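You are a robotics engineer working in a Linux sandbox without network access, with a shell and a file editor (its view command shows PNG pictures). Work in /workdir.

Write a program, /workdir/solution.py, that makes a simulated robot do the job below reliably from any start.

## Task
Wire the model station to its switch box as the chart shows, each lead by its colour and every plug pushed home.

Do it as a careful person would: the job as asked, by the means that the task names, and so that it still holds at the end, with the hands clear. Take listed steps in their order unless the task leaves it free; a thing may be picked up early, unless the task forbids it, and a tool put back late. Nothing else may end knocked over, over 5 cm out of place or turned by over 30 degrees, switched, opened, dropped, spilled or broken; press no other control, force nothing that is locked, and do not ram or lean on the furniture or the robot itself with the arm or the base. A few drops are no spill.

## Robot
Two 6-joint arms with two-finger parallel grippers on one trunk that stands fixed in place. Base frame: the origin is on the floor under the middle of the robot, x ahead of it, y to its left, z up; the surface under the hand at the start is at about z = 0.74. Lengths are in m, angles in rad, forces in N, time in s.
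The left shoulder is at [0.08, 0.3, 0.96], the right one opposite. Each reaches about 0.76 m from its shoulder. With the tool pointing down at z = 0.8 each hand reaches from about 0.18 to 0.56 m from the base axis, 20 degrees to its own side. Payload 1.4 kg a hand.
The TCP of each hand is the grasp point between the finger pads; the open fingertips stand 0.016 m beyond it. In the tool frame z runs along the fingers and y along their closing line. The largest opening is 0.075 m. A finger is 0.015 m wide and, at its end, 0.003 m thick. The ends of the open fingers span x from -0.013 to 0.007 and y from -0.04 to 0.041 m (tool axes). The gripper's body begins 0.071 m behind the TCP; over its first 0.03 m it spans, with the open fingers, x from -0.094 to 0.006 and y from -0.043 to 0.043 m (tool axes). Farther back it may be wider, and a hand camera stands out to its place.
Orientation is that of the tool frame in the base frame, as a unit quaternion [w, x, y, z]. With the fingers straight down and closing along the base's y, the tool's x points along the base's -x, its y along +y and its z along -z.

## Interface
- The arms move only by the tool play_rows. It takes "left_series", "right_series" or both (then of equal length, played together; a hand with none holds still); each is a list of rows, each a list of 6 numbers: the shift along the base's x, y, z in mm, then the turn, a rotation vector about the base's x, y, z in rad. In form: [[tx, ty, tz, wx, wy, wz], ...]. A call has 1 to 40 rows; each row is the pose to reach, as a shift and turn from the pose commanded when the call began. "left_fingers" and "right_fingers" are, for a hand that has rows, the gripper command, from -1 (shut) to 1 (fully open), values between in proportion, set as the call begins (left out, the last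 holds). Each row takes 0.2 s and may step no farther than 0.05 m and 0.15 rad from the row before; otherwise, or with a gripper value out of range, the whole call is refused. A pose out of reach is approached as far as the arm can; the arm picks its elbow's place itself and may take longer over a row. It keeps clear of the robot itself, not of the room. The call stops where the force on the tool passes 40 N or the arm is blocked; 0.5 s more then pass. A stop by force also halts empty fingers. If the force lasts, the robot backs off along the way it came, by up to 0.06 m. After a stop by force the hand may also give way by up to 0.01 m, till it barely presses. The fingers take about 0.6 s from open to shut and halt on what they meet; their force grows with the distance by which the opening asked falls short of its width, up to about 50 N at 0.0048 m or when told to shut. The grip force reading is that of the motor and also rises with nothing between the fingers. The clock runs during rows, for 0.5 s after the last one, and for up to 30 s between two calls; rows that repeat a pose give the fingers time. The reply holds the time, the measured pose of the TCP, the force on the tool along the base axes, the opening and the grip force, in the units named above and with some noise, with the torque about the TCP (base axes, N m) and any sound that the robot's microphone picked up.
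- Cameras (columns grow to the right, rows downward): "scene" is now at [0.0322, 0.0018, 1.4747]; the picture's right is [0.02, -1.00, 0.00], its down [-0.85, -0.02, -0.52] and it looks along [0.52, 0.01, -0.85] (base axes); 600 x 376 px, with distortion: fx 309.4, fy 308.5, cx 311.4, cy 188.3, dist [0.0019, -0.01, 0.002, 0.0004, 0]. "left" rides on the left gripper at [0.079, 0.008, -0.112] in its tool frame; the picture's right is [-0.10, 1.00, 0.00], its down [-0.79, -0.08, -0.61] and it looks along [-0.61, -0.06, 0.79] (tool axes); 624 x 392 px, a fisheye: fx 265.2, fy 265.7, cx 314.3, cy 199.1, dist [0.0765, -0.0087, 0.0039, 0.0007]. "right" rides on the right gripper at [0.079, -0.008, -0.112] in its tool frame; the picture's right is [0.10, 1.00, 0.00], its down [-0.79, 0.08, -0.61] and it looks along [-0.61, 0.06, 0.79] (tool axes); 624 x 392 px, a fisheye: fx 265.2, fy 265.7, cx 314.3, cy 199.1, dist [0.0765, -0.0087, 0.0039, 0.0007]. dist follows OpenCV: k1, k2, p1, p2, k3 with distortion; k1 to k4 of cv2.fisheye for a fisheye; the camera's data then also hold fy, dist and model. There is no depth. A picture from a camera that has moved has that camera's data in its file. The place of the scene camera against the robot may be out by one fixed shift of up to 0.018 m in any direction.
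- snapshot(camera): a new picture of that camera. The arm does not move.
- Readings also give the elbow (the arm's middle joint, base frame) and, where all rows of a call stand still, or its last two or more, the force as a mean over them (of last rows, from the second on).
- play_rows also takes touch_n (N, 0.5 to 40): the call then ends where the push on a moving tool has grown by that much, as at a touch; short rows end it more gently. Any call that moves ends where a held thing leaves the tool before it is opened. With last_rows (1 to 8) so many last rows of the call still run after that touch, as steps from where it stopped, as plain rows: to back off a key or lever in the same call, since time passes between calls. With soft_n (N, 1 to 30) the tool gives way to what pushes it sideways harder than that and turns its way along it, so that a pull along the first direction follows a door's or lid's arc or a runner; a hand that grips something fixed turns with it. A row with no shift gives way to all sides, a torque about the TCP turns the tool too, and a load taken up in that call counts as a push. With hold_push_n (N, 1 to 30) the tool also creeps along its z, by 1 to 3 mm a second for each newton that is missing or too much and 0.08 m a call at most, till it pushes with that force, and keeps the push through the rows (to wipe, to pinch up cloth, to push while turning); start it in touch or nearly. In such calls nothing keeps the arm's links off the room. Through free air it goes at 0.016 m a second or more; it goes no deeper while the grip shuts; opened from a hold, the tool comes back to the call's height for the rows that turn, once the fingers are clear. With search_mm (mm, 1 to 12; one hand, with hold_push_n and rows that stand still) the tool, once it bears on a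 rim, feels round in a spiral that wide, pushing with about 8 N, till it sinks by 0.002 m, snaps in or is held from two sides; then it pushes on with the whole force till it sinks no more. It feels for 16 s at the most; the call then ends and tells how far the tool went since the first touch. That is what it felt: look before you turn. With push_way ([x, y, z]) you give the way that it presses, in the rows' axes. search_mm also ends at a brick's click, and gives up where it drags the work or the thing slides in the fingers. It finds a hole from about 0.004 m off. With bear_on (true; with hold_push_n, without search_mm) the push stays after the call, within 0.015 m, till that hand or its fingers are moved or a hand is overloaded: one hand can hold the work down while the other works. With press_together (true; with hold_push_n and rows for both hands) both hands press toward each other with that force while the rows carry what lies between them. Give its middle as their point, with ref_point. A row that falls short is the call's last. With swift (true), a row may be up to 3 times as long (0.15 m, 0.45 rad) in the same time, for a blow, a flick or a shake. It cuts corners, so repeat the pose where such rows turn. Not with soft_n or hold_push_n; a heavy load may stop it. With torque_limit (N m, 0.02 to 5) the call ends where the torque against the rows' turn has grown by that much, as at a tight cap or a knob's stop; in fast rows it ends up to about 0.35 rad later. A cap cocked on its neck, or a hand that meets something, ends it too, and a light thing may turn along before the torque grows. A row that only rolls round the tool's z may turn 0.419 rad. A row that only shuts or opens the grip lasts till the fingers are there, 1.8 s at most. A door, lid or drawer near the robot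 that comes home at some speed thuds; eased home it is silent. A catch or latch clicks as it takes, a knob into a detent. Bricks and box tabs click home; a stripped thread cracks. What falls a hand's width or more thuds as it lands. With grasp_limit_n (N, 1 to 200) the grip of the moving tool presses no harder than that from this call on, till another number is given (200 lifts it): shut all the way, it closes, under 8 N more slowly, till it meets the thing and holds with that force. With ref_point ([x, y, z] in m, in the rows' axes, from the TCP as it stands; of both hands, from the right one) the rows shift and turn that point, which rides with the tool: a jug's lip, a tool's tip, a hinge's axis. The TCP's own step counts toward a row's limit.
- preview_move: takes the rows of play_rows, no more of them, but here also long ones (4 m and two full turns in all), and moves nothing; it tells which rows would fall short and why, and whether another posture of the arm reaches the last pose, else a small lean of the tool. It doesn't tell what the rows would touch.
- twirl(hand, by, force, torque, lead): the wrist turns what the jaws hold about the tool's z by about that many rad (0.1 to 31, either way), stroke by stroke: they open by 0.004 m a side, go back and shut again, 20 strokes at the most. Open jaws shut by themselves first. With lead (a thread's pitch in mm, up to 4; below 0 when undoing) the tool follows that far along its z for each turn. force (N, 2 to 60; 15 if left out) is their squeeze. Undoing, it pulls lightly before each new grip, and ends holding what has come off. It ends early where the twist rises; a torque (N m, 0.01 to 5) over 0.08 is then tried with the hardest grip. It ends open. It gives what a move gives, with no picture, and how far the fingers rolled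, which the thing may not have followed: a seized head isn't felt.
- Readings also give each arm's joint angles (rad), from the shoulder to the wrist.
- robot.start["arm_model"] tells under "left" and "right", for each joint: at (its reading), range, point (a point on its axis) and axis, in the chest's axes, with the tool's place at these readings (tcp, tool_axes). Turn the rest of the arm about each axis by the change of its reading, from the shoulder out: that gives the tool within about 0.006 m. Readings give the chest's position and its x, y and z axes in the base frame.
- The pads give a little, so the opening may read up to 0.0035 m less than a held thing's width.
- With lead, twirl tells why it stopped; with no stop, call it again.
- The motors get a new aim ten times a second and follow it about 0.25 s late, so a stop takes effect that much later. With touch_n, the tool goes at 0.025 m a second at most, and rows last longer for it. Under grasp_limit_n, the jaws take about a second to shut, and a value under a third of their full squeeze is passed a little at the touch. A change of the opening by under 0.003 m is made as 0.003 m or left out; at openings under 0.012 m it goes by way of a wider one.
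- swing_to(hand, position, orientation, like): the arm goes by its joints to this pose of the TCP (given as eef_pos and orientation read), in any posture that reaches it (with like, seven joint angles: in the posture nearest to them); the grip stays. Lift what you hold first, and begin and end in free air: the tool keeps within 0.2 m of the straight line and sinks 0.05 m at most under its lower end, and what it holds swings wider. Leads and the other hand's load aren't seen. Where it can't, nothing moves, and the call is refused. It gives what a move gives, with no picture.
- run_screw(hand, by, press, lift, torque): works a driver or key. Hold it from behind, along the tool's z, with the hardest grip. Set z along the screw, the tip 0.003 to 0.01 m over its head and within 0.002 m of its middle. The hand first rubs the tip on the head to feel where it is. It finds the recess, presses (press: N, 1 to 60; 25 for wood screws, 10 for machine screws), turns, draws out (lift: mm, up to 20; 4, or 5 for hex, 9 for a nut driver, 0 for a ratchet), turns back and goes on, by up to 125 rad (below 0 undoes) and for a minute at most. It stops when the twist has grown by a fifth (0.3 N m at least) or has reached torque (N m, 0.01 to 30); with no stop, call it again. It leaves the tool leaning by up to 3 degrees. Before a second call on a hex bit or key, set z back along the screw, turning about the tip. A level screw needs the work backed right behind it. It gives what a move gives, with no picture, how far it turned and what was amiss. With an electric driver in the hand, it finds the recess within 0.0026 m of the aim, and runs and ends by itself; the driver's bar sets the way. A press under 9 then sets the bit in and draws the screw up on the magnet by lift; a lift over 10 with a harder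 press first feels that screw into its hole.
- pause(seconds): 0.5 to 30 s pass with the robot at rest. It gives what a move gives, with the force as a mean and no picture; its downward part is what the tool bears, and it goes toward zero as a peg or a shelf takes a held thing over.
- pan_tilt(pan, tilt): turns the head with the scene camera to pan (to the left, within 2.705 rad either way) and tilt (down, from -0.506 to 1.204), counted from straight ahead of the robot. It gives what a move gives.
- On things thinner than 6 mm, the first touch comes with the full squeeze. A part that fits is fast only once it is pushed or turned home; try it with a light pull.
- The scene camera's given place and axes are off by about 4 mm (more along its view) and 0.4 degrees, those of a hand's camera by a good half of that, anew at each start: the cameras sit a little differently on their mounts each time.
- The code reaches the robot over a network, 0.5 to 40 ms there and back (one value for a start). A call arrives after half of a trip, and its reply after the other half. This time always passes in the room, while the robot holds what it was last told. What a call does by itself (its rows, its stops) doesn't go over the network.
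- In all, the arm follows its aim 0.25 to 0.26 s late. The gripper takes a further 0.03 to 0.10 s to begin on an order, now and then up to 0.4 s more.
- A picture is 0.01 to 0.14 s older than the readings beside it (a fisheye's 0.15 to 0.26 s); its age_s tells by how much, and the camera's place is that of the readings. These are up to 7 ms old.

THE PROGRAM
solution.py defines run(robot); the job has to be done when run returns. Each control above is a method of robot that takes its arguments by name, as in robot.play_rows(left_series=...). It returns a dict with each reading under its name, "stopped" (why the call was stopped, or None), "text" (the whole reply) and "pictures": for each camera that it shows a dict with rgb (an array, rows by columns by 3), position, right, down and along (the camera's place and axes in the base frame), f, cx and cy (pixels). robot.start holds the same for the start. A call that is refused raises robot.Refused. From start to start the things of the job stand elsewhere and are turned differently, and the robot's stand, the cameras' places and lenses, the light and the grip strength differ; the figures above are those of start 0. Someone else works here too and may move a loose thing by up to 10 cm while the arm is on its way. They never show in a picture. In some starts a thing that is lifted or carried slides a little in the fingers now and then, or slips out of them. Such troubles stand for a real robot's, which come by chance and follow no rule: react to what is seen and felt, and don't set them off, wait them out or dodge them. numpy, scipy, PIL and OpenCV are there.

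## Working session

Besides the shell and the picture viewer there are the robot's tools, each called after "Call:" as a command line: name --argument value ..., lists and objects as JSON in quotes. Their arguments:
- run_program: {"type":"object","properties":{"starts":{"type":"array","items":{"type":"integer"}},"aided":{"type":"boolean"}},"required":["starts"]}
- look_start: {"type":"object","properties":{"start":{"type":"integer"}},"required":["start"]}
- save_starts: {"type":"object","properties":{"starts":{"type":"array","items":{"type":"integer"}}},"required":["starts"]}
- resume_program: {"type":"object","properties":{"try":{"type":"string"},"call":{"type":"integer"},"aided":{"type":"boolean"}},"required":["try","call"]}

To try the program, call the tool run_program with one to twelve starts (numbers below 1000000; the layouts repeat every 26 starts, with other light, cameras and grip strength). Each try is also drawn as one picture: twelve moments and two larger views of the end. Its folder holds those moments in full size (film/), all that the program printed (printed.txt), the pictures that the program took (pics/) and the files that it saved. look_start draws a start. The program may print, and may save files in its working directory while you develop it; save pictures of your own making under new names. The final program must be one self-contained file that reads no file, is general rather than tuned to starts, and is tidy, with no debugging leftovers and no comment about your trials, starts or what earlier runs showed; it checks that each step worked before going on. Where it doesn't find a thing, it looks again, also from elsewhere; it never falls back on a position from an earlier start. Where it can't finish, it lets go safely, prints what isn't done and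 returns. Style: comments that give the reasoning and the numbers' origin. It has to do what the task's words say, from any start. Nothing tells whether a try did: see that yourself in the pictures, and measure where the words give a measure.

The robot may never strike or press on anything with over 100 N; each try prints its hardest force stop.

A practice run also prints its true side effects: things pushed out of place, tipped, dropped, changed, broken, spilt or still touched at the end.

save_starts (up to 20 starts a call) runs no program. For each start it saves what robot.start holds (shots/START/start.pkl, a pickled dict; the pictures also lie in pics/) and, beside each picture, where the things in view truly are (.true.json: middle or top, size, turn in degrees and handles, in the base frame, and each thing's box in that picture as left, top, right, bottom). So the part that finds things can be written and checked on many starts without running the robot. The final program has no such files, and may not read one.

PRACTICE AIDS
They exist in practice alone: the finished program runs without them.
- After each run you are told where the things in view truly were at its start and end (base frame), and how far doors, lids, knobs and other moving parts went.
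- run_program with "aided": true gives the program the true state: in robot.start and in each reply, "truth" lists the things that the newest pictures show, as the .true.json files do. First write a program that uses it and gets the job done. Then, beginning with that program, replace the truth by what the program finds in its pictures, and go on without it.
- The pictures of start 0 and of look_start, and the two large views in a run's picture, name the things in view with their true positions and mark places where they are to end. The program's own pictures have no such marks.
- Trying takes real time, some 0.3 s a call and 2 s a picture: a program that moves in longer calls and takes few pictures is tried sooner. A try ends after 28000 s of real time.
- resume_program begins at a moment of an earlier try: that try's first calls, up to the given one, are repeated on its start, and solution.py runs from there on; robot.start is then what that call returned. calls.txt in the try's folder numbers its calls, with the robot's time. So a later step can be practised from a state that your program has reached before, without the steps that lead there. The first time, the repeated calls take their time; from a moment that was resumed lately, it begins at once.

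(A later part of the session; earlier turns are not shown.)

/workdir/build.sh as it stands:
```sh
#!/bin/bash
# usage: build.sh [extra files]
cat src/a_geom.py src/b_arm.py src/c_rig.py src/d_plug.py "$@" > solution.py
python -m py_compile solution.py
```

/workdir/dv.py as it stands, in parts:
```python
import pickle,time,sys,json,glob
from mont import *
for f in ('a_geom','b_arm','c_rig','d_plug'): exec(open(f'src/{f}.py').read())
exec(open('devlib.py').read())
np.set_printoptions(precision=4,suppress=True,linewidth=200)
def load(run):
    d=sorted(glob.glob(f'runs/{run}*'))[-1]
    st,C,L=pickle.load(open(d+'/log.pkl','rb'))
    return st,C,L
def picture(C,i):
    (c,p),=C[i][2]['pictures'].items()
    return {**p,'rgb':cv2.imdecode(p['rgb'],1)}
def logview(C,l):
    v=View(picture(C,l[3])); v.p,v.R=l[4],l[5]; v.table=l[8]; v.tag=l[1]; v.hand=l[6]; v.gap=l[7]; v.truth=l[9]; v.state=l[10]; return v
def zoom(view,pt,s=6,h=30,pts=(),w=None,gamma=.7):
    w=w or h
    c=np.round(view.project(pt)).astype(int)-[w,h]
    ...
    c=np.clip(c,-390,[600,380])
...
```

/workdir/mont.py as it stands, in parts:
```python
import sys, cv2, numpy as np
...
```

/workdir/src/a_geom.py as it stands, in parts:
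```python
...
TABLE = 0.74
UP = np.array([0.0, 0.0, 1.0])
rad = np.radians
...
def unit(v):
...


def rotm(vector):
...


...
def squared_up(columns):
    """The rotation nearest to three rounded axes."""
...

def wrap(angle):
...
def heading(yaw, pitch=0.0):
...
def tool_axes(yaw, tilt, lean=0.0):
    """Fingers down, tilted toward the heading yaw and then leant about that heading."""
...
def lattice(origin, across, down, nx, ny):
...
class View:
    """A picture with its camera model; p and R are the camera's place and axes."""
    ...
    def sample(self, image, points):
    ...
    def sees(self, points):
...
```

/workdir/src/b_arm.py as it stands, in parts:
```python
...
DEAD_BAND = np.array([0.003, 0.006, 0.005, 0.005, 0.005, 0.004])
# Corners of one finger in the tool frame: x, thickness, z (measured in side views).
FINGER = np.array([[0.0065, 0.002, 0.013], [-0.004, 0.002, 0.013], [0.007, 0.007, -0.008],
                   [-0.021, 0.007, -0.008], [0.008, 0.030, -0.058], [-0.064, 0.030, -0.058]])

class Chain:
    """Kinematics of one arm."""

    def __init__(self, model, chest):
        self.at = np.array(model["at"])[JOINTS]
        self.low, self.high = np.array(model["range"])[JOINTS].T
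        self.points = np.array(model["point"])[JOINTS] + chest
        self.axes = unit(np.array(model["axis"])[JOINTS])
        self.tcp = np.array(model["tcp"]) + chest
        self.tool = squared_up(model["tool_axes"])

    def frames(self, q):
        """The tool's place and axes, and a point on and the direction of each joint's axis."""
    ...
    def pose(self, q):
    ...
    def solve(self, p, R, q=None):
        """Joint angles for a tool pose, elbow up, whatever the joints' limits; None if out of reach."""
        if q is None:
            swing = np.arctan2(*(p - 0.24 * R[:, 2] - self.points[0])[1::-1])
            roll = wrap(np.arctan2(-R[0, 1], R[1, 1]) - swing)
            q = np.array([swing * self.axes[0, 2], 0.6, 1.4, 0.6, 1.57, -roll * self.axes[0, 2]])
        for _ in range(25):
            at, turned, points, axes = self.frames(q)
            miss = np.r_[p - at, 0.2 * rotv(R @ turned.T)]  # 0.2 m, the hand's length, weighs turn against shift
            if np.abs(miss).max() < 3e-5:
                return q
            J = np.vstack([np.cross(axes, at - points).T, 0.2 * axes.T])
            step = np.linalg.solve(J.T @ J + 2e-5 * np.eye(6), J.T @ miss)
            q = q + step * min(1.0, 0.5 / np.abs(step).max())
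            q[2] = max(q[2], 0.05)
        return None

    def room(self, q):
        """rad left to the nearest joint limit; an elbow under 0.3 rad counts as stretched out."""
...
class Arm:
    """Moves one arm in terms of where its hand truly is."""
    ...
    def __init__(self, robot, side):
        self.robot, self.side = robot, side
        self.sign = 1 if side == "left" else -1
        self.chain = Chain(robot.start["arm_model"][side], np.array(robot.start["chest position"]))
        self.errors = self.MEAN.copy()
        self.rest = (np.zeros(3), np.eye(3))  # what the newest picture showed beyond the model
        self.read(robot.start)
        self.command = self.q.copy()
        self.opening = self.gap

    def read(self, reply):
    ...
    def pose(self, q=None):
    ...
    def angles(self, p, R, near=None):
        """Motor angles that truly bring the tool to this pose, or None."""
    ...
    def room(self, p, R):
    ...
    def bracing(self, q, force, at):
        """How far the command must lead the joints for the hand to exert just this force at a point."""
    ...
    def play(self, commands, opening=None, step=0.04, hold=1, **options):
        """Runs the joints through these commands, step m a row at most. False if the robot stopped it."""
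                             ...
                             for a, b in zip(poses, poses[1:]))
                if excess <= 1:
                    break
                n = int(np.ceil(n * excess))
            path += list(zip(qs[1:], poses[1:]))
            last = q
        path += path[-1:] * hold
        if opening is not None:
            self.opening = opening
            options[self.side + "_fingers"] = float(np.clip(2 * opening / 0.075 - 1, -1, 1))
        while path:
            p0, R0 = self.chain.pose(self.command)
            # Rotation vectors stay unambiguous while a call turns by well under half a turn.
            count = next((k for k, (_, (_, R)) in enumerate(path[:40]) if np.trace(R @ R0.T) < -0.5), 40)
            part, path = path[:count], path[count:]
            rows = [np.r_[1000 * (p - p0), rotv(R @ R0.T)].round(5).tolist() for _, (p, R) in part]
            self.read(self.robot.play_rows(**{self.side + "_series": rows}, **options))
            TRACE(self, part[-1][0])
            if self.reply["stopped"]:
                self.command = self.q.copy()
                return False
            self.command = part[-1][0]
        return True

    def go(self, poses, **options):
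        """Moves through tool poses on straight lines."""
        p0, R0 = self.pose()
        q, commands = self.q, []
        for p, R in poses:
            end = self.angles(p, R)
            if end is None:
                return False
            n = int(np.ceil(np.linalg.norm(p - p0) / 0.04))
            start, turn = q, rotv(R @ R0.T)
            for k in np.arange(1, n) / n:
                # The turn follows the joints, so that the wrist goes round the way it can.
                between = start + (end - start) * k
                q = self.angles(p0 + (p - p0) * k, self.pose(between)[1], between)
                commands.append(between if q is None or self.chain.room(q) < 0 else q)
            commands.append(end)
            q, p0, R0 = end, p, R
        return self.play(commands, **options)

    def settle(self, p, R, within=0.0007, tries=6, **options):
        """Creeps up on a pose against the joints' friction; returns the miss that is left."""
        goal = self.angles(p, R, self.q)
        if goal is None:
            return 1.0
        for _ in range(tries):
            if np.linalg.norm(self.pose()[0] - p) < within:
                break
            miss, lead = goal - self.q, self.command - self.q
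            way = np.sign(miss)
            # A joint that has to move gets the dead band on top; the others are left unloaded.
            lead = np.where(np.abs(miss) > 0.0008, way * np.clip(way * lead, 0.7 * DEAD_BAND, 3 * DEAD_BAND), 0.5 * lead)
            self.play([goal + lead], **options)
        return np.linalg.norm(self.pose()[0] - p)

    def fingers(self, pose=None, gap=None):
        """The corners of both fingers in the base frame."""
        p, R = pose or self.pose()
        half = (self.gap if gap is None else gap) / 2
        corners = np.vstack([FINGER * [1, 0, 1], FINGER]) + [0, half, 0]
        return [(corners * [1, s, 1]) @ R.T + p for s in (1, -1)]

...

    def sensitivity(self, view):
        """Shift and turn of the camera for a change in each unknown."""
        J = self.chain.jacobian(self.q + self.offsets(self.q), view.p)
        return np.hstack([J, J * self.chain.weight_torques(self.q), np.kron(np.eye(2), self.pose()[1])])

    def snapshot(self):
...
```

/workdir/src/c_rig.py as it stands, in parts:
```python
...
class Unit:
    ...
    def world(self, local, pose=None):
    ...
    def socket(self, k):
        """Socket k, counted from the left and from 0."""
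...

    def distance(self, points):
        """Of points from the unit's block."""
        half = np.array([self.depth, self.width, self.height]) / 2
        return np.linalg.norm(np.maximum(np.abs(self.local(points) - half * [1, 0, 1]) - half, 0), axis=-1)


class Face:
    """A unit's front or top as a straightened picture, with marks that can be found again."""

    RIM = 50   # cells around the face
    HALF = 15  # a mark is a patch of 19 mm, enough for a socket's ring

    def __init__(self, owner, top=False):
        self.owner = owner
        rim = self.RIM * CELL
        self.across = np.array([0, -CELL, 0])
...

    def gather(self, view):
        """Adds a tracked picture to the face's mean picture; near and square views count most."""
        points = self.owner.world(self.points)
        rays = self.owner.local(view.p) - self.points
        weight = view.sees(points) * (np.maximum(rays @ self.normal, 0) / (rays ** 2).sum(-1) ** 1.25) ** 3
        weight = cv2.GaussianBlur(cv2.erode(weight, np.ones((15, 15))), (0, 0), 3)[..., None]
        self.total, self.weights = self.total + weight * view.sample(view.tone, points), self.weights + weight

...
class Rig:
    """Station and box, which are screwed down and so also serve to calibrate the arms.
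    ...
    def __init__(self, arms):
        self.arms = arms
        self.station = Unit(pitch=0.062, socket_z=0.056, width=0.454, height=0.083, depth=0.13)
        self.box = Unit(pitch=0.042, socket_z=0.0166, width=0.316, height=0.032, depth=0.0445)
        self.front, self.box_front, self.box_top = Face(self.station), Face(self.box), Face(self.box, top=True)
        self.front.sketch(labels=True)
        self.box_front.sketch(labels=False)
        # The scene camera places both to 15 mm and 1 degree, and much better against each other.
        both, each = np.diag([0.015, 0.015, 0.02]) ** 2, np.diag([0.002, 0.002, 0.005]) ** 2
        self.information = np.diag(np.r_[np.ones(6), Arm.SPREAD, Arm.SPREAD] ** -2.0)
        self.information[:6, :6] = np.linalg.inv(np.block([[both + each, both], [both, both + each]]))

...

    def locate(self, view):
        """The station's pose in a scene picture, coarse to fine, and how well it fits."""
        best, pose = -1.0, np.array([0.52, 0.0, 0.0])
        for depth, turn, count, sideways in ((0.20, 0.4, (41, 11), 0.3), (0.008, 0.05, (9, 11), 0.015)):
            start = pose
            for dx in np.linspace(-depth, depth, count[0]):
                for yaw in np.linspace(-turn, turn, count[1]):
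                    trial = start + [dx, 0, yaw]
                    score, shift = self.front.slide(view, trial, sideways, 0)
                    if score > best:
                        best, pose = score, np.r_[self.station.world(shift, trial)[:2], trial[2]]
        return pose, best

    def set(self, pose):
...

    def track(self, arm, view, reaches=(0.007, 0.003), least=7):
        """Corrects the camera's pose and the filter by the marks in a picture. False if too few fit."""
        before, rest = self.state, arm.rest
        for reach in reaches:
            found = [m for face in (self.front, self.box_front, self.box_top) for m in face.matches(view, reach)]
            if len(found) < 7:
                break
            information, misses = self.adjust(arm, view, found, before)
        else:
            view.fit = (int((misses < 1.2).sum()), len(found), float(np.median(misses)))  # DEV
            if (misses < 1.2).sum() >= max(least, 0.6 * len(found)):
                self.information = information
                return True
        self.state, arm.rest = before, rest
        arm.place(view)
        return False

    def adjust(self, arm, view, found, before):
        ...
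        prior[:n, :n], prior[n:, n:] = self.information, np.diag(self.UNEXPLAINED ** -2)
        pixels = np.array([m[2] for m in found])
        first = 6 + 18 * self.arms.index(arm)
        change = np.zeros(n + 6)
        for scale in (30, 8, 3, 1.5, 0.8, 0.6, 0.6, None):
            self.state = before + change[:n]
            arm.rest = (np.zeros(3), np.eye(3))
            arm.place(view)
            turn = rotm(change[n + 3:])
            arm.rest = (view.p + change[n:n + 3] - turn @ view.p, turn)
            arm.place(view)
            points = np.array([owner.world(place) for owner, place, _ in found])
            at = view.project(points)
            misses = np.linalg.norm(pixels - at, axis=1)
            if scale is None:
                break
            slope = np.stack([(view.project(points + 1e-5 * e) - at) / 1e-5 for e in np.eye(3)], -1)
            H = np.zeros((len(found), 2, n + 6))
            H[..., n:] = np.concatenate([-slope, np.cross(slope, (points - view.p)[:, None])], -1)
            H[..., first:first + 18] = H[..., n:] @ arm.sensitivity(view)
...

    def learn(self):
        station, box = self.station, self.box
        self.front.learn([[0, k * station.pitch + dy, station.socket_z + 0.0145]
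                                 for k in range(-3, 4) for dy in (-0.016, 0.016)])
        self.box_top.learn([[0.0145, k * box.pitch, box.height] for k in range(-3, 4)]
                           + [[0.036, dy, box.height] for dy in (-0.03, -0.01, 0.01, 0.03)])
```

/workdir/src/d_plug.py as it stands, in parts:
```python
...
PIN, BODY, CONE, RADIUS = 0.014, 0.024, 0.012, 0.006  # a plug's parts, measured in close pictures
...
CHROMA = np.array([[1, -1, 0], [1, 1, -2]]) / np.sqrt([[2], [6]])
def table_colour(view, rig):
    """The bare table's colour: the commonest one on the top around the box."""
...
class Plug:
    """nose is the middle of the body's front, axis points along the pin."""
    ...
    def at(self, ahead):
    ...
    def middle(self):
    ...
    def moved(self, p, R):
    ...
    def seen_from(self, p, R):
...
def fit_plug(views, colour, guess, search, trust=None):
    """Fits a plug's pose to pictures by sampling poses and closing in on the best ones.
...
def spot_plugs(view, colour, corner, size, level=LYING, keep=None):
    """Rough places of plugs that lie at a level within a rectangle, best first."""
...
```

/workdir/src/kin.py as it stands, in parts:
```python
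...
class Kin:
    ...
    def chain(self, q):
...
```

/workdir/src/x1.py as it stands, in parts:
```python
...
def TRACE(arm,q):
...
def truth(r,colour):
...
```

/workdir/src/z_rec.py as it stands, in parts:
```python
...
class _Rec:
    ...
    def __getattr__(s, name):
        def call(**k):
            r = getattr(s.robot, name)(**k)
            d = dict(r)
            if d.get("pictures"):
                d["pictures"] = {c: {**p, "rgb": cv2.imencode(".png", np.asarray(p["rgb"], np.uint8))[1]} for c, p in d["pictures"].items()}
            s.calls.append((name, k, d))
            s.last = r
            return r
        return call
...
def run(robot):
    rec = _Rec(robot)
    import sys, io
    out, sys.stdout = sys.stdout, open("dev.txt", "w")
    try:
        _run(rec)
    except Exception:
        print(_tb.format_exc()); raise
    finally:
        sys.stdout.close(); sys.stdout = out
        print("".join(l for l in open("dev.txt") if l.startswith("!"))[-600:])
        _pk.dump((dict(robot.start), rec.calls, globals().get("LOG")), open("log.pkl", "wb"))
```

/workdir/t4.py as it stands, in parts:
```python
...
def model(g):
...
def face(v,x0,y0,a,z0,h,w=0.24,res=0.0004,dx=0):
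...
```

```bash
cd /workdir
python - <<'EOF'
s=open('src/c_rig.py').read()
s=s.replace("socket_z=0.056, width=0.454, height=0.083","socket_z=0.0575, width=0.454, height=0.085").replace("socket_z=0.0166, width=0.316, height=0.032","socket_z=0.018, width=0.316, height=0.0334")
open('src/c_rig.py','w').write(s)

s=open('src/b_arm.py').read()
s=s.replace("[[0.0065, 0.002, 0.013], [-0.004, 0.002, 0.013],","[[0.0065, 0.002, 0.015], [-0.004, 0.002, 0.015],")
a=s.index("    def settle("); b=s.index("    def fingers(")
s=s[:a]+'''    def stroke(self, p, R, way, within=0.0004):
        """Arrives at a pose moving along way, and learns how far the command must lead for that.

        Every joint starts from behind its dead band, so friction is the same each time and can be allowed for.
        """
        goal, behind = self.angles(p, R, self.q), self.angles(p - 0.008 * way, R, self.q)
        if goal is None or behind is None:
            raise Setback("out of reach")
        run_up = goal - behind + 2 * DEAD_BAND * np.sign(goal - behind)
        for _ in range(4):
            self.move([goal + self.lead - share * run_up for share in (1, 1, 0.6, 0.3, 0.1, 0)], step=0.02)
            self.lead = np.clip(self.lead + goal - self.q, -0.03, 0.03)
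            if np.linalg.norm(self.pose()[0] - p) < within:
                break

    def press(self, p, R, force, at, **options):
        """Goes on from a stroke to a pose in touch and builds up a force there, acting at the tool's point at."""
        q = self.angles(p, R, self.q)
        if q is None:
            raise Setback("out of reach")
        # The first millimetres are slow and unbraced: bracing bends the path of a hand that is still free.
        onset = [] if self.braced else [(self.command + q + self.lead) / 2] + [q + self.lead] * 2
        self.braced = bool(np.any(force))
        return self.play(onset + [q + self.lead + self.bracing(q, force, p + R @ at)], step=0.008, hold=2, **options)

'''+s[b:]
s=s.replace('''        self.opening = self.gap
''','''        self.lead, self.braced = np.zeros(6), False
        self.sounds = ""
''',1)
s=s.replace("            self.opening = opening\n","")
s=s.replace('''            TRACE(self, part[-1][0])
            if self.reply["stopped"]:
                self.command = self.q.copy()
                return False
            self.command = part[-1][0]
        return True
''','''            self.sounds += "".join(self.reply["text"].partition("heard")[2].splitlines()[:1])
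            TRACE(self, part[-1][0])
            if self.reply["stopped"] or "out of reach" in self.reply["text"]:
                self.command, self.braced = self.q.copy(), False
                return False
            self.command = part[-1][0]
        return True

    def move(self, commands, **options):
        """A move through free air, which nothing should stop."""
        self.braced = False
        if not self.play(commands, **options):
            raise Setback("the arm was stopped")
''')
s=s.replace('''            if end is None:
                return False
            n = int''','''            if end is None:
                raise Setback("out of reach")
            n = int''').replace("        return self.play(commands, **options)\n","        self.move(commands, **options)\n")
s=s.replace('''class Chain:''','''class Setback(Exception):
    """A step did not work; the job goes on by looking again."""


class Chain:''')
s=s.replace('''        if q is None:
            swing =''','''        if np.linalg.norm(p - self.hand * R[:, 2] - self.points[0]) > 0.6:  # far beyond upper arm and forearm
            return None
        if q is None:
            swing =''').replace("p - 0.24 * R[:, 2]","p - self.hand * R[:, 2]")
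s=s.replace('''        self.tool = squared_up(model["tool_axes"])
''','''        self.tool = squared_up(model["tool_axes"])
        self.hand = np.linalg.norm(self.tcp - self.points[3])  # from the wrist to the TCP
''')
open('src/b_arm.py','w').write(s)
EOF
cat > t23.py <<'EOF'
from dv import *
class F: pass
st=pickle.load(open('shots/0/start.pkl','rb')); F.start=st
L=Arm(F,'left'); print(L.chain.hand)
for s in range(26):
    T=json.load(open(f'shots/{s}/pics/000_scene.true.json'))['things']
    o=[]
    for t in T:
        if 'plug' not in t['name']: continue
        col=t['name'].split()[0]; c=np.array(t['centre'])
        cs=np.array([l for l in T if col+' lead' in l['name']][0]['corners']); e=cs[np.argmin(np.linalg.norm(cs-c,axis=1))]
        yaw=np.arctan2(*(c-e)[1::-1])
        if c[1]<0: c[1]*=-1; yaw=-yaw
        best=None
        for skew in (0,15,30,45,60,75,90):
            for lean in (0,12,22):
                for tilt in (35,41,28,15):
                    for sg in (1,-1):
                        R=tool_axes(yaw+rad(skew),rad(tilt),rad(lean*sg))
                        if best is None and L.room(c-R@[0,0,.011],R)>0.05: best=(skew,lean*sg,tilt)
        if best!=(0,0,35): o.append(f'{col} {c[:2]} {np.degrees(yaw):.0f} {best}')
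    print(s,' | '.join(o))
EOF
python t23.py
```

```text
0.24431917648846146
0 blue [0.585 0.304] -97 (0, 0, 15) | blue [0.625 0.3  ] -95 (0, 12, 28)
1 blue [0.572 0.302] -122 (15, 0, 15) | blue [0.606 0.281] -122 (15, 12, 28)
2 red [0.302 0.327] -100 (0, 0, 15) | red [0.342 0.32 ] -100 (0, 0, 28) | yellow [0.39  0.417] -108 (15, 0, 15) | yellow [0.427 0.404] -111 (15, 0, 15) | blue [0.605 0.4  ] -83 (0, 12, 35) | blue [0.644 0.404] -85 (0, 22, 35)
3 
4 blue [0.626 0.302] -72 (0, 12, 35)
5 blue [0.588 0.375] -88 (0, 12, 35)
6 orange [0.228 0.272] -115 (0, 0, 15)
7 red [0.313 0.353] -113 (15, 0, 15) | red [0.351 0.338] -111 (0, -22, 15) | blue [0.597 0.308] -108 (0, 12, 15)
8 orange [0.177 0.318] -90 (0, 0, 15) | orange [0.217 0.319] -90 (0, 0, 28)
9 red [0.286 0.381] -113 (15, -12, 15) | red [0.322 0.364] -115 (15, -12, 15) | yellow [0.23  0.268] -110 (0, 0, 15) | yellow [0.268 0.255] -108 (0, 0, 28) | blue [0.588 0.332] -115 (15, 12, 28) | blue [0.625 0.315] -113 (15, 12, 28)
10 red [0.283 0.427] -88 (0, -12, 15) | red [0.323 0.428] -88 (0, 0, 15) | yellow [0.402 0.44 ] -113 (15, -22, 15) | yellow [0.438 0.424] -115 (15, -22, 15) | green [0.488 0.413] -105 (15, 0, 28) | green [0.526 0.402] -108 (15, 0, 28) | blue [0.672 0.405] -85 (0, 22, 15) | blue [0.711 0.407] -88 (30, 22, 41)
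11 blue [0.563 0.341] -119 (15, 0, 15) | blue [0.597 0.32 ] -121 (15, 12, 15)
12 yellow [0.244 0.279] -108 (0, 0, 15) | yellow [0.282 0.267] -108 (0, 0, 28) | green [0.354 0.266] -115 (0, 0, 15) | green [0.39  0.249] -117 (0, 0, 15)
13 red [0.299 0.292] -121 (0, -22, 15) | red [0.333 0.272] -122 (0, -12, 15) | blue [0.675 0.388] -90 (0, 22, 15) | blue [0.715 0.387] -90 (30, 22, 41)
14 blue [0.557 0.24 ] -110 (0, 0, 28) | blue [0.594 0.226] -110 (0, 12, 35)
15 
16 red [0.192 0.361] -80 (0, 0, 15) | red [0.232 0.368] -80 (0, 0, 15) | green [0.375 0.347] -92 (0, 0, 28)
17 blue [0.668 0.287] -70 (0, 12, 35) | orange [0.286 0.354] -122 (15, -22, 15) | orange [0.321 0.334] -121 (15, 0, 15)
18 blue [0.629 0.124] -85 (0, 12, 35) | blue [0.669 0.127] -85 (0, 22, 35) | orange [0.294 0.376] -93 (0, 0, 15) | orange [0.335 0.374] -90 (0, 0, 15)
19 yellow [0.306 0.302] -113 (0, -12, 15) | yellow [0.343 0.286] -113 (0, 0, 15) | orange [0.236 0.416] -92 (15, 0, 15) | orange [0.276 0.414] -92 (0, -22, 15)
20 blue [0.643 0.275] -102 (0, 22, 35) | blue [0.681 0.266] -105 (0, 22, 15)
21 red [0.369 0.412] -121 (30, 0, 15) | red [0.404 0.393] -118 (15, -22, 15) | yellow [0.461 0.402] -95 (0, 0, 15) | yellow [0.5   0.396] -92 (0, 0, 28) | green [0.42  0.311] -100 (0, 0, 28) | blue [0.65  0.426] -61 (0, 12, 35) | blue [0.685 0.446] -61 (0, 22, 35)
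22 red [0.32  0.368] -108 (0, -22, 15) | red [0.358 0.355] -110 (0, -22, 15) | green [0.479 0.336] -115 (15, 0, 28) | green [0.516 0.32 ] -113 (0, -12, 15) | blue [0.662 0.288] -75 (0, 12, 35) | blue [0.7   0.299] -75 (0, 22, 35)
23 blue [0.63  0.342] -95 (0, 12, 15) | blue [0.669 0.337] -97 (0, 22, 15)
24 blue [0.643 0.294] -108 (0, 22, 15) | blue [0.682 0.283] -105 (15, 22, 28)
25 blue [0.625 0.181] -95 (0, 12, 35) | blue [0.665 0.179] -92 (0, 22, 35) | orange [0.293 0.233] -120 (0, 0, 15) | orange [0.327 0.212] -121 (0, 0, 28)
```

```bash
cd /workdir && cat >> src/d_plug.py <<'EOF'


def find_nose(view, plug, reach):
    """Moves a held plug across its axis until its front rim fits the picture of that hand's camera.

    The fingers hide or shade the rest of it. Every lead is dark in at least one colour channel, the background is not.
    """
    cell = 0.00025
    top = unit(view.p - plug.nose - plug.axis * ((view.p - plug.nose) @ plug.axis))
    side = np.cross(top, plug.axis)
    half, n = int(RADIUS / cell) + 10, int(reach / cell)
    corner = plug.nose - (half + n) * cell * (side + top)
    points = lattice(corner, cell * side, cell * top, 2 * (half + n) + 1, 2 * (half + n) + 1)
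    pale = np.log(view.sample((view.rgb / view.table).min(-1).astype(np.float32), points) + 0.3)
    x, y = np.meshgrid(*[np.arange(-half, half + 1) * cell] * 2)
    beyond = (np.hypot(x, y) - RADIUS) / 0.0009
    # The finger on the camera's side hides the rim from about 50 degrees on.
    kernel = beyond * np.exp(-beyond ** 2) * (np.abs(np.arctan2(x, y)) < rad(52))
    kernel = np.where(kernel > 0, kernel / kernel[kernel > 0].sum(), -kernel / kernel[kernel < 0].sum())
    fit = cv2.matchTemplate(pale, kernel.astype(np.float32), cv2.TM_CCORR)
    _, score, _, (a, b) = cv2.minMaxLoc(fit[:, n // 2:n + n // 2 + 1])  # the fingers keep it centred
    return Plug(plug.nose + cell * ((a + n // 2 - n) * side + (b - n) * top), plug.axis, score)
EOF
cat > src/e_job.py <<'EOF'


# ---------------------------------------------------------------- the job

# The chart: each lead's socket on the box and on the station, counted from the left and from 0.
WIRING = {"red": (0, 1), "yellow": (1, 0), "green": (2, 4), "blue": (3, 2), "orange": (4, 6), "black": (5, 3),
          "purple": (6, 5)}
TILT = rad(35)  # more would put the hand's camera on the table, less the fingers' sloping front on the socket
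PAD = np.array([0.001, 0.0, 0.011])  # the middle of the pads at a lying plug's height, in the tool frame
OPENING = 0.028  # 8 mm to each side of a plug, and still clear of a neighbour 40 mm away
CORD = 0.25  # m from a plug's tail to its twin's, less some slack


class Grip:
    """How a hand takes a plug: its tilt, its lean, and its heading against the plug's."""

    def __init__(self, arm, tilt, lean, skew):
        self.arm, self.tilt, self.lean, self.skew = arm, tilt, lean, skew
        self.reversed = abs(skew) > np.pi / 2
        self.fit_to_plug = not self.reversed and tilt > rad(29)
        # A skewed plug needs more room between the fingers.
        self.opening = OPENING + 0.02 * abs(np.sin(skew))

    def pose(self, plug):
        """With the pads around the plug's middle and the lowest fingertip on what the plug lies on."""
        R = tool_axes(plug.yaw + self.skew, self.tilt, self.lean)
        p = plug.middle - R @ PAD
        p[2] += plug.middle[2] - RADIUS - np.vstack(self.arm.fingers((p, R), self.opening))[:, 2].min()
        return p, R


class Job:
    def __init__(self, robot):
        self.robot = robot
        self.arms = [Arm(robot, "left"), Arm(robot, "right")]
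        self.rig = Rig(self.arms)
        self.units = (self.rig.box, self.rig.station)
        self.seated = set()  # of (colour, 0 for the box or 1 for the station)
        self.loose = {colour: [] for colour in WIRING}  # where free plugs were last seen
        self.tints, self.parked = {}, set()
        self.ground = lattice(np.array([0.1, -0.75, TABLE]), np.array([0.003, 0, 0]), np.array([0, 0.003, 0]), 250, 500)
        self.litter = np.full(self.ground.shape[:2], 0.5, np.float32)  # 0 is bare table, 1 anything else

    # ------------------------------------------------------------ moving

    def home(self, colour, end):
        """The plug as it sits when it is pushed home."""
        unit_ = self.units[end]
        return Plug(unit_.socket(WIRING[colour][end]), heading(unit_.pose[2]))

    def clearance(self, arm, p, R, gap=OPENING):
        """How near the hand comes to anything but the table under its fingertips."""
        fingers = np.vstack(arm.fingers((p, R), gap))
        fingers = np.vstack([fingers, (fingers + np.roll(fingers, 2, 0)) / 2])
        body = np.array([[x, y, z] for x in (-0.094, 0.006) for y in (-0.043, 0, 0.043) for z in (-0.071, -0.11)])
        camera = np.array([[0.079, 0.008 * arm.sign, -0.112], [0.04, 0, -0.12]])
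        points = np.vstack([fingers, np.vstack([body, camera]) @ R.T + p])
        radius = np.r_[np.zeros(len(points) - 2), 0.027, 0.027]
        gaps = [self.rig.distance(points) - radius, (points[:, 2] - TABLE - radius)[len(fingers):]]
        for place in self.seated:
            line = self.home(*place).at(-np.linspace(0, BODY + CONE, 5))
            gaps.append(np.linalg.norm(points[:, None] - line, axis=-1).min(1) - radius - RADIUS)
        return min(gap.min() for gap in gaps)

    def park(self, arm):
        """Out to its own side, where it hides nothing and leaves the other arm room."""
        if arm not in self.parked:
            self.travel(arm, np.array([0.27, 0.45 * arm.sign, 1.0]), tool_axes(0, 0))
            self.parked.add(arm)

    def travel(self, arm, p, R, over=0.09, via=(), **options):
        """Up, across at the lowest height that clears the rig, and down."""
        other = self.arms[arm is self.arms[0]]
        if arm in self.parked and other not in self.parked:
            self.park(other)
        self.parked.discard(arm)
        arm.rest = (np.zeros(3), np.eye(3))
        p0, R0 = arm.pose()
        goal = arm.angles(p, R)
        if goal is None:
            raise Setback("out of reach")
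        stops = [p0, *via, p]
        for height in TABLE + np.arange(over, 0.28, 0.03):
            route = [(np.r_[at[:2], max(at[2], height)], arm.pose(arm.q + (goal - arm.q) * k / (len(stops) - 1))[1])
                     for k, at in enumerate(stops)]
            route = [pose for pose in route if arm.room(*pose) > 0]
            commands = arm.path([(p0 + 0.02 * UP, R0)] * bool(p0[2] < height - 0.03 and arm.room(p0 + 0.02 * UP, R0) > 0)
                                + route + [(p, R)])
            poses = [arm.pose(q) for q in commands]
            # Only the way across is checked: both ends were chosen with the clearance that they can have.
            if all(self.clearance(arm, *pose) > 0.015 for pose in poses
                   if min(np.linalg.norm((pose[0] - end)[:2]) for end in (p0, p)) > 0.015):
                break
        arm.move(commands, hold=2, **options)

    # ------------------------------------------------------------ seeing

    def look(self, arm, learn=True):
        view = arm.snapshot()
        view.tracked = self.rig.track(arm, view, learn=learn)
        tint = table_colour(view, self.rig)
        view.table = self.tints[arm] = self.tints[arm] if tint is None else tint
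        SEEN(self, arm, view)
        return view

    def calibrate(self):
        """Finds the rig with the head, then shows it to each hand's camera from several sides."""
        for arm in self.arms:
            arm.go([(np.array([0.27, 0.45 * arm.sign, 1.0]), tool_axes(0, 0))], opening=OPENING)
            self.parked.add(arm)
        for pan, tilt in ((0, 1.0), (0, 0.85), (0.25, 1.0), (-0.25, 1.0)):
            self.robot.pan_tilt(pan=pan, tilt=tilt)
            pose, score = self.rig.locate(View(self.robot.snapshot(camera="scene")["pictures"]["scene"]))
            NOTE("rig", pose, score)
            if score > 0.6:
                break
        else:
            raise Setback("the station is not in sight")
        self.rig.set(pose)
        # Places against the box and the hand's heading and tilt; the first ones show both rows of sockets whole.
        stands = [(-0.02, 0.02, 0.15, 0, 33), (-0.04, 0.10, 0.12, -15, 33), (-0.05, 0.0, 0.09, 0, 35),
                  (0.02, 0.08, 0.10, 10, 33), (0.02, 0.17, 0.13, -45, 25), (-0.06, 0.2, 0.11, -50, 15)]
        for arm in self.arms:
            good = 0
            for x, y, z, yaw, tilt in stands * 2:
                p, R = self.rig.box.world([x, y * arm.sign, z]), tool_axes(rad(yaw * arm.sign), rad(tilt))
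                if good < len(stands) and arm.room(p, R) > 0.05:
                    self.travel(arm, p, R)
                    view = arm.snapshot()
                    if (self.rig.track if good else self.rig.lock)(arm, view):
                        good += 1
                        self.rig.gather(view)
                        tint = table_colour(view, self.rig)
                        self.tints[arm] = self.tints.get(arm) if tint is None else tint
                    NOTE("cal", arm.side, good, getattr(view, "fit", None))
            if good < 3:
                raise Setback(f"the {arm.side} camera does not find the sockets")
        self.rig.learn()

    def spot(self, view, colour, around=None, size=0.7):
        """The free plugs of a colour in a picture, which also update the memory of them."""
        around = view.p + view.R[:, 2] * (view.p[2] - TABLE) / max(-view.R[2, 2], 0.6) if around is None else around

        def useful(points):
            rays = points - view.p
            # Flatter than 25 degrees or farther than 0.42 m, a plug is too few pixels to judge.
            sharp = (rays[..., 2] < -0.42 * np.linalg.norm(rays, axis=-1)) & (np.linalg.norm(rays, axis=-1) < 0.42)
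            return sharp & ~self.rig.hides(view, points) & (np.abs(points - around)[..., :2].max(-1) < size / 2)

        plugs = [plug for plug in spot_plugs(view, colour, around[:2] - size / 2, (size, size), keep=useful)
                 if plug.score > 0.5]
        for end in (0, 1):
            if (colour, end) in self.seated:
                ray = unit(self.home(colour, end).middle - view.p)
                plugs = [plug for plug in plugs if np.linalg.norm(np.cross(plug.middle - view.p, ray)) > 0.016]
        old = [plug for plug in self.loose[colour] if not (useful(plug.middle[None]) & view.sees(plug.middle[None]))[0]
               and all(np.linalg.norm(plug.middle - new.middle) > 0.02 for new in plugs)]
        self.loose[colour] = (plugs + old)[:2 - sum((colour, end) in self.seated for end in (0, 1))]
        NOTE("spot", colour, [(plug.middle, round(np.degrees(plug.yaw)), round(plug.score, 2)) for plug in plugs])
        return plugs

    def map_litter(self, view):
        rays = unit(self.ground - view.p)
        seen = view.sees(self.ground) & (rays[..., 2] < -0.55) & ~self.rig.hides(view, self.ground)
        rgb = view.sample(cv2.GaussianBlur(view.rgb, (0, 0), 0.8), self.ground[seen]) / view.table
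        # A shadow darkens all channels alike, and by less than half.
        strange = np.maximum(np.linalg.norm(rgb @ CHROMA.T, axis=-1) / 0.1 - 0.8, (0.6 - rgb.max(-1)) / 0.15)
        self.litter[seen] = np.clip(strange, 0, 1)

    def litter_at(self, points):
        return float(View.pick(self.litter, (points - self.ground[0, 0])[..., :2] / 0.003).mean())

    def overlook(self, spot, colours):
        """Looks down on a part of the table with the nearer hand."""
        arms = sorted(self.arms, key=lambda arm: -arm.sign * spot[1] - 0.1 * (arm not in self.parked))
        for tilt in rad([0, 12, 25, 38]):
            for arm in arms:
                for yaw in rad(np.array([-20, 10, -50]) * arm.sign):
                    R = tool_axes(yaw, tilt)
                    # The part of the picture that the fingers leave free lies about 15 degrees ahead of the tool.
                    camera = np.r_[spot[:2], TABLE] - 0.25 * heading(yaw, tilt + rad(15 - 90))
                    p = camera - R @ [0.079, 0, -0.112]
                    if arm.room(p, R) > 0.05 and self.clearance(arm, p, R, 0.075) > 0.02:
                        self.travel(arm, p, R, opening=0.075)
                        view = self.look(arm)
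                        self.map_litter(view)
                        for colour in colours:
                            self.spot(view, colour)
                        return

    def search(self, colours, near=None):
        """Goes over the table until the free plugs of these colours are found."""
        spots = [self.rig.box.world([x, y, 0]) for x, y in
                 [(-0.08, 0.27), (0.06, 0.32), (0.18, 0.33), (-0.15, 0.33), (-0.08, 0.0), (0.05, 0.0), (-0.17, 0.0),
                  (-0.08, -0.27), (0.06, -0.32), (0.18, -0.33), (-0.15, -0.33)]]
        if near is not None:
            spots = [near] + sorted(spots, key=lambda spot: np.linalg.norm(spot - near))
        for spot in spots:
            self.overlook(spot, colours)
            if near is not None and all(self.loose[colour] for colour in colours):
                return

    # ------------------------------------------------------------ planning

    def socket_axes(self, arm, held, target):
        """Tool axes that line a held plug up with its socket and leave the arm room to push; None if there are none."""
        for lean in rad([0, 10, -10, 20, -20]):
            R = tool_axes(target.yaw, TILT, lean)
            R = rotm(np.cross(R @ held.axis, target.axis)) @ R
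            p = target.nose - R @ held.nose
            q = arm.angles(p, R)
            if q is not None and arm.chain.room(q + arm.bracing(q, 24 * target.axis, target.nose)) > 0.03:
                return R
        return None

    def serves(self, grip, target):
        held = Plug(PAD, [-np.cos(grip.tilt), 0, np.sin(grip.tilt)])
        return grip.fit_to_plug and self.socket_axes(grip.arm, Plug(held.at(BODY / 2), held.axis), target) is not None

    def choose_grip(self, plug, target, limit=99):
        """The cheapest grip that an arm can take; one from which the plug must be laid down again costs more."""
        options = []
        for arm in self.arms:
            for tilt, cost in ((35, 0), (31, 0.4), (40, 0.5), (20, 0.3), (5, 0.5)):
                serves = self.serves(Grip(arm, rad(tilt), 0, 0), target)
                options += [(cost + 6 * (back or not serves) + (lean / 12) ** 2 + (skew / 22) ** 2
                             + 0.5 * (arm in self.parked) - 0.3 * (arm.sign * plug.nose[1] > 0),
                             Grip(arm, rad(tilt), rad(lean), wrap(rad(skew + back))))
                            for lean in (0, 10, -10, 20, -20) for skew in range(-60, 61, 10) for back in (0, 180)]
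        for cost, grip in sorted(options, key=lambda option: option[0]):
            if cost > limit:
                break
            p, R = grip.pose(plug)
            if (grip.arm.room(p, R) > 0.06 and grip.arm.room(p + 0.03 * UP, R) > 0.02
                    and self.clearance(grip.arm, p, R, grip.opening) > 0.003):
                return cost, grip
        return 99, None

    def crowding(self, plug):
        """Share of the fingers' landing places beside a plug that something else covers."""
        side = np.cross(UP, plug.axis)
        return self.litter_at(np.array([plug.at(-along) + side * across for along in np.arange(0, 0.027, 0.003)
                                        for across in (-0.017, -0.014, -0.011, 0.011, 0.014, 0.017)]))

    def anchor(self, colour):
        """Where the cord is held by a plug that is already home, or None."""
        return next((self.home(colour, end).at(-BODY - CONE) for end in (0, 1) if (colour, end) in self.seated), None)

    # ------------------------------------------------------------ handling

    def pick(self, colour, plug, grip):
        """Takes a plug off the table and returns its pose in the tool frame."""
        arm = grip.arm
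        p, R = grip.pose(plug)
        height = next(h for h in (0.09, 0.07, 0.05, 0.03) if h < 0.04 or arm.room(p + h * UP, R) > 0.02)
        self.travel(arm, p + height * UP, R, opening=grip.opening)
        first = self.look(arm)
        # Someone may have moved it by 0.1 m meanwhile.
        found = [new for new in self.spot(first, colour, plug.middle, 0.28)
                 if np.linalg.norm(new.middle - plug.middle) < 0.02 and new.axis @ plug.axis > 0.95]
        if not found:
            raise Setback("the plug is not where it was")
        plug = found[0]
        p, R = grip.pose(plug)
        arm.go([(p + 0.022 * UP, R)], hold=2)
        # The second, flatter view also tells the plug's height.
        plug = fit_plug([first, self.look(arm)], colour, plug, (0.002, 0.002, 0.001, 0.05, 0.02), (0.02, 0.02, 0.004, 0.3, 0.05))
        NOTE("plug", plug.middle, plug.axis, plug.score, self.truth(colour))
        if plug.score < 0.4:
            raise Setback("the plug is not where it was")
        p, R = grip.pose(plug)
        arm.stroke(p + 0.016 * UP, R, -UP, within=0.0012)
        arm.press(p, R, -3 * UP, PAD)
        NOTE("down", (arm.pose()[0] - p) * 1000, arm.force)
        self.look(arm, learn=False)
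        arm.play([arm.command], opening=0, hold=5)
        p, R = arm.pose()
        level = unit(np.cross(R[:, 1], UP))
        axis = level * np.sign(level @ plug.axis) + plug.axis[2] * UP
        held = Plug(plug.middle + axis * BODY / 2, axis).seen_from(p, R)
        held.nose[1] = 0
        self.loose[colour] = [other for other in self.loose[colour] if np.linalg.norm(other.middle - plug.middle) > 0.02]
        self.check_grip(arm)
        arm.go([(p + 0.03 * UP, R)], hold=2, step=0.02)
        self.check_grip(arm)
        view = self.look(arm)
        new = find_nose(view, held.moved(*arm.pose()), 0.006).seen_from(*arm.pose())
        NOTE("held", held.nose, held.axis, new.nose, new.score, arm.gap, self.truth(colour))
        HELD(self, arm, view, colour, held, "lifted")
        return held

    @staticmethod
    def check_grip(arm):
        # The 12 mm body reads 10.8 mm in the soft pads; its tail or a cord reads far less, a cord beside it more.
        if not 0.0097 < arm.gap < 0.0122:
            raise Setback(f"the fingers do not hold the plug by its body ({arm.gap} m)")

    def let_go(self, arm):
        """Opens the fingers a little and lifts them straight off."""
        arm.play([arm.command], opening=0.024, hold=4)
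        p, R = arm.pose()
        rise = next((h for h in (0.04, 0.02) if arm.room(p + h * UP, R) > 0), 0.0)
        arm.go([(p + rise * UP - (0.04 - rise) * R[:, 2], R)], step=0.02)

    def lay_down(self, arm, colour, held, target):
        """Lays the held plug on bare table, in front of the box or beside it, where a better grip can be taken."""
        now, anchor = held.moved(*arm.pose()), self.anchor(colour)
        tilt = np.arctan2(held.axis[2] * -np.sign(held.axis[0]), abs(held.axis[0]))
        back = np.pi * (held.axis[0] > 0)
        options = []
        for x in np.arange(-0.16, 0.07, 0.03):
            for y in np.arange(-0.36, 0.37, 0.04):
                for yaw in rad(np.arange(-120, 121, 30)):
                    plug = Plug(self.rig.box.world([x, y, RADIUS]), heading(yaw))
                    line = plug.at(np.arange(-0.05, 0.025, 0.006))
                    if self.rig.distance(line).min() > 0.02 and (
                            anchor is None or np.linalg.norm(plug.at(-BODY - CONE) - anchor) < CORD - 0.05):
                        side = np.cross(UP, plug.axis)
                        litter = self.litter_at(line[:, None] + np.arange(-0.024, 0.025, 0.004)[:, None] * side)
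                        options.append((20 * litter + 3 * np.linalg.norm(plug.nose - now.nose) + 0.4 * abs(yaw)
                                        + 3 * np.linalg.norm(plug.nose - target.nose), plug))
        possible = []
        for cost, plug in sorted(options, key=lambda option: option[0]):
            R = tool_axes(plug.yaw + back, tilt)
            p = plug.nose - R @ held.nose
            if min(arm.room(p, R), arm.room(p + 0.06 * UP, R)) > 0.05 and self.clearance(arm, p, R) > 0.01:
                possible.append((cost + min(self.choose_grip(plug, target, 2)[0], 8), plug, p, R))
                if possible[-1][0] < cost + 1.5 or len(possible) > 60:
                    break
        if not possible:
            raise Setback("no place to lay the plug down")
        cost, plug, p, R = min(possible, key=lambda option: option[0])
        NOTE("lay", plug.middle, np.degrees(plug.yaw), cost)
        self.travel(arm, p + 0.02 * UP, R, over=0.06, via=self.detour(arm, p))
        self.look(arm)
        arm.press(p, R, -1.5 * UP, PAD)
        self.let_go(arm)
        self.loose[colour] = [plug]

    def detour(self, arm, goal):
        """A stop off the box's corner, so that what trails from the hand is not dragged against the rig."""
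        start, end = self.rig.box.local(arm.pose()[0]), self.rig.box.local(goal)
        if start[0] > -0.04 and abs(start[1]) > 0.17 and abs(end[1]) < abs(start[1]) - 0.05 and end[0] < 0:
            return [self.rig.box.world([-0.09, start[1], 0.05])]
        return []

    def insert(self, arm, colour, held, end):
        """Feels for the face beside the socket, aims, and pushes the plug home."""
        target = self.home(colour, end)
        R = self.socket_axes(arm, held, target)
        if R is None:
            raise Setback("the socket is out of this grip's reach")
        side = R[:, 1]
        above = np.cross(target.axis, side)

        def pose(depth, aside=0.0, higher=0.0):
            """With the pin's tip so deep behind the face."""
            tip = self.home(colour, end).at(depth) + aside * side + higher * above
            return tip - R @ held.at(PIN), R

        def depth():
            return (held.moved(*arm.pose()).at(PIN) - self.home(colour, end).nose) @ target.axis

        def tip():
            return (self.units[end].local(held.moved(*arm.pose()).at(PIN)) - self.units[end].local(self.home(colour, end).nose)) * 1000

        # 15 mm aside, the plug's rim shows against the plain face and not against the gold ring.
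        aside = 0.015 * (arm.sign if (3 - WIRING[colour][end]) * arm.sign < 3 else -arm.sign)
        p, _ = pose(-0.022, aside)
        self.travel(arm, p, R, over=0.085 + 0.02 * end, via=self.detour(arm, p))
        self.check_grip(arm)
        self.look(arm)
        arm.stroke(*pose(-0.006, aside), target.axis, within=0.0015)
        arm.press(*pose(0.002, aside), 5 * target.axis, held.at(PIN))
        NOTE("touch", tip(), arm.force)
        felt, rest = held.moved(*arm.pose()).at(PIN), arm.rest
        view = self.look(arm, learn=False)
        HELD(self, arm, view, colour, held, "touch")
        seen = find_nose(view, held.moved(*arm.pose()), 0.006)
        # The picture gives the nose's direction; the touch puts it one pin's length before the face.
        ray = seen.nose - view.p
        seen.nose = view.p + ray * ((self.home(colour, end).at(-PIN) - view.p) @ target.axis) / (ray @ target.axis)
        seen = seen.seen_from(*arm.pose())
        NOTE("nose", held.nose, seen.nose, seen.score, view.tracked, self.truth(colour))
        held, arm.rest = seen, rest
        give = depth()  # what the arm's spring adds to the reading under this push
        arm.move([arm.angles(*pose(-0.008, aside), arm.q) + arm.lead], step=0.008)
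        for across, higher in ((0, 0), (0, 1.6), (0, -1.6), (1.6, 0), (-1.6, 0), (0, 3.2), (0, -3.2),
                               (1.6, 1.8), (-1.6, 1.8), (1.6, -1.8), (-1.6, -1.8)):
            offset = (across / 1000, higher / 1000)
            if across == higher == 0:
                arm.go([pose(-0.008)], hold=2, step=0.01)
                view = self.look(arm)
                HELD(self, arm, view, colour, held, "aim")
            arm.stroke(*pose(-0.002, *offset), target.axis)
            self.check_grip(arm)
            before = tip()
            arm.sounds = ""
            arm.press(*pose(0.002, *offset), 5 * target.axis, held.at(PIN))
            NOTE("poke", offset, before, tip(), give * 1000, arm.force, arm.sounds)
            if depth() > give + 0.0018:
                break
            arm.move([arm.angles(*pose(-0.008, *offset), arm.q) + arm.lead], step=0.008)
        else:
            raise Setback("the pin does not find the hole")
        offset = [(held.moved(*arm.pose()).at(PIN) - target.nose) @ way for way in (side, above)]
        for force in (8, 11, 14, 17, 19.5, 22):
            if "snap" in arm.sounds:
                break
            ok = arm.press(*pose(min(depth() + 0.002, PIN + 0.001), *offset), force * target.axis, held.at(PIN))
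            NOTE("push", force, tip(), arm.force, arm.sounds)
            if not ok:
                break
        snapped = "snap" in arm.sounds
        arm.move([arm.angles(*pose(min(depth(), PIN) + 0.002, *offset), arm.q) + arm.lead], step=0.015, hold=2)
        view = self.look(arm, learn=False)
        HELD(self, arm, view, colour, held, "home")
        NOTE("home", tip(), arm.gap, self.truth(colour))
        self.let_go(arm)
        if not snapped:
            raise Setback("the plug did not snap home")
        self.seated.add((colour, end))

    def advance(self, colour):
        """One handling of a lead: a plug goes into its socket, or to a better place."""
        end = int((colour, 0) in self.seated)
        target = self.home(colour, end)
        if not self.loose[colour]:
            self.search([colour], self.anchor(colour) if end else target.nose)
        if not self.loose[colour]:
            raise Setback("no free plug in sight")
        options = [(*self.choose_grip(plug, target), plug) for plug in self.loose[colour]]
        cost, grip, plug = min(options, key=lambda option: option[0] + 20 * self.crowding(option[2]))
        if grip is None:
            self.loose[colour] = []
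            raise Setback("the plug cannot be reached")
        NOTE("grip", colour, end, grip.arm.side, np.degrees([grip.tilt, grip.lean, grip.skew]), cost, self.crowding(plug))
        try:
            held = self.pick(colour, plug, grip)
            if self.serves(grip, target):
                self.insert(grip.arm, colour, held, end)
                # The other plug has been dragged along.
                last, self.loose[colour] = self.loose[colour], []
                if not end:
                    anchor = self.anchor(colour)
                    away = (last[0].middle if last else plug.middle) - anchor
                    self.search([colour], anchor + away * min(1, 0.24 / np.linalg.norm(away)))
            else:
                self.lay_down(grip.arm, colour, held, target)
        except Setback:
            if grip.arm.gap < 0.02:
                self.let_go(grip.arm)
            raise

    def run(self):
        self.calibrate()
        self.search(list(WIRING))
        tries = dict.fromkeys(WIRING, 0)
        while True:
            todo = [colour for colour in WIRING if (colour, 1) not in self.seated and tries[colour] < 7]
            if not todo:
                break
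            # A begun lead is finished first; then near ones, which clears the way, unless another lies across them.
            colour = min(todo, key=lambda colour: -10 * ((colour, 0) in self.seated or tries[colour] > 0) + sum(
                plug.nose[0] + 3 * self.crowding(plug) for plug in (self.loose[colour] * 2)[:2]) + 3 * (not self.loose[colour]))
            tries[colour] += 1
            try:
                self.advance(colour)
            except Setback as setback:
                print(f"!{colour} lead: {setback}", self.arms[0].reply["time_s"], len(self.robot.calls))
        for arm in self.arms:
            self.park(arm)
        print("!seated", len(self.seated), tries)


def run(robot):
    Job(robot).run()
EOF
cat > src/y_dev.py <<'EOF'


LOG = []
def TRACE(arm, q):
    LOG.append(("move", arm.side, q.copy(), arm.q.copy(), len(arm.robot.calls) - 1))
    r = arm.reply
    if r["stopped"] or "out of reach" in r["text"]:
        print("STOP", len(arm.robot.calls), [l for l in r["text"].split("\n") if "stopped" in l or "reach" in l])
def SEEN(job, arm, v):
    v.call = len(job.robot.calls) - 1
    LOG.append(("view", "", arm.side, v.call, v.p, v.R, arm.pose(), arm.gap, v.table, job.robot.last.get("truth"), job.rig.state, v.tracked, getattr(v, "fit", None)))
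def HELD(job, arm, v, colour, held, tag):
    LOG.append(("held", tag, colour, v.call, held.nose.copy(), held.axis.copy()))
def NOTE(*a):
    def f(x):
        if isinstance(x, (float, np.floating)): return "%.4g" % x
        if isinstance(x, (list, tuple)): return "(" + " ".join(f(y) for y in x) + ")"
        if isinstance(x, np.ndarray): return "[" + " ".join(("%.4f" if np.abs(x).max() < 1.001 else "%.1f") % y for y in x) + "]"
        return str(x)
    print(len(_REC[0].calls), *[f(x) for x in a], flush=True)
def _truth(job, colour):
    return [(np.array(t["centre"]), t["tilt"]) for t in job.robot.last.get("truth") or [] if colour + " plug" in t["name"]] or ""
Job.truth = _truth
_REC = []
EOF
python - <<'EOF'
s=open('src/z_rec.py').read()
s=s.replace("    rec = _Rec(robot)\n","    rec = _Rec(robot); _REC.append(rec)\n").replace("            s.last = r\n","            if name == 'snapshot': s.last = r\n")
open('src/z_rec.py','w').write(s)

s=open('src/b_arm.py').read()
s=s.replace('''    def go(self, poses, **options):
        """Moves through tool poses on straight lines."""
''','''    def path(self, poses):
        """Commands that lead through tool poses on straight lines."""
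''').replace('''        self.move(commands, **options)
''','''        return commands

    def go(self, poses, **options):
        self.move(self.path(poses), **options)
''')
open('src/b_arm.py','w').write(s)

s=open('src/c_rig.py').read()
s=s.replace("def track(self, arm, view, reaches=(0.007, 0.003), least=7):","def track(self, arm, view, reaches=(0.007, 0.003), least=7, learn=True):")
s=s.replace('''False if too few fit."""
''','''False if too few fit.

        An arm that presses on something bends, so the filter must not learn from such a picture.
        """
''',1)
s=s.replace('''                self.information = information
                return True
''','''                if learn:
                    self.information = information
                else:
                    self.state = before
                    arm.pin(view)
                return True
''')
s=s.replace('''            turn = rotm(change[n + 3:])
            arm.rest = (view.p + change[n:n + 3] - turn @ view.p, turn)
            arm.place(view)
''','''            view.p, view.R = view.p + change[n:n + 3], rotm(change[n + 3:]) @ view.R
            arm.pin(view)
''')
s=s.replace('''    def learn(self):
''','''    def gather(self, view):
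        self.front.gather(view)
        self.box_top.gather(view)

    def learn(self):
''')
s=s.replace('''    def locate(self, view):''','''    def distance(self, points):
        """Of points from the box with its lugs, the station, the models on its top and the chart behind it."""
        local = self.station.local(points)
        blocks = [((0.0, 0.13), 0.227, 0.085), ((0.012, 0.13), 0.22, 0.17), ((0.13, 0.25), 0.24, 0.4),
                  ((-self.GAP, -0.06), 0.158, 0.034), ((-0.093, -0.072), 0.18, 0.005)]
        return np.min([np.linalg.norm(np.maximum(np.maximum([x0, -half, -1] - local, local - [x1, half, top]), 0), axis=-1)
                       for (x0, x1), half, top in blocks], 0)

    def hides(self, view, points):
        """Whether the rig covers points near the table or stands between them and a camera."""
        rays = view.p - points
        rays = rays / rays[..., 2:]
        return np.any([self.distance(points + rays * height) < 0.002 for height in (0, 0.026, 0.075, 0.15)], 0)

    def locate(self, view):''')
open('src/c_rig.py','w').write(s)

s=open('src/b_arm.py').read()
s=s.replace('''    def sensitivity(self''','''    def pin(self, view):
        """The reverse: takes the hand to be where a tracked picture says."""
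        p, R = view.p, view.R
        self.rest = (np.zeros(3), np.eye(3))
        self.place(view)
        turn = R @ view.R.T
        self.rest = (p - turn @ view.p, turn)
        view.p, view.R = p, R

    def sensitivity(self''')
open('src/b_arm.py','w').write(s)
EOF
cat > b.sh <<'EOF'
#!/bin/bash
./build.sh src/e_job.py "$@" src/y_dev.py src/z_rec.py
EOF
chmod +x b.sh; ./b.sh
```

```text
(no output)
```

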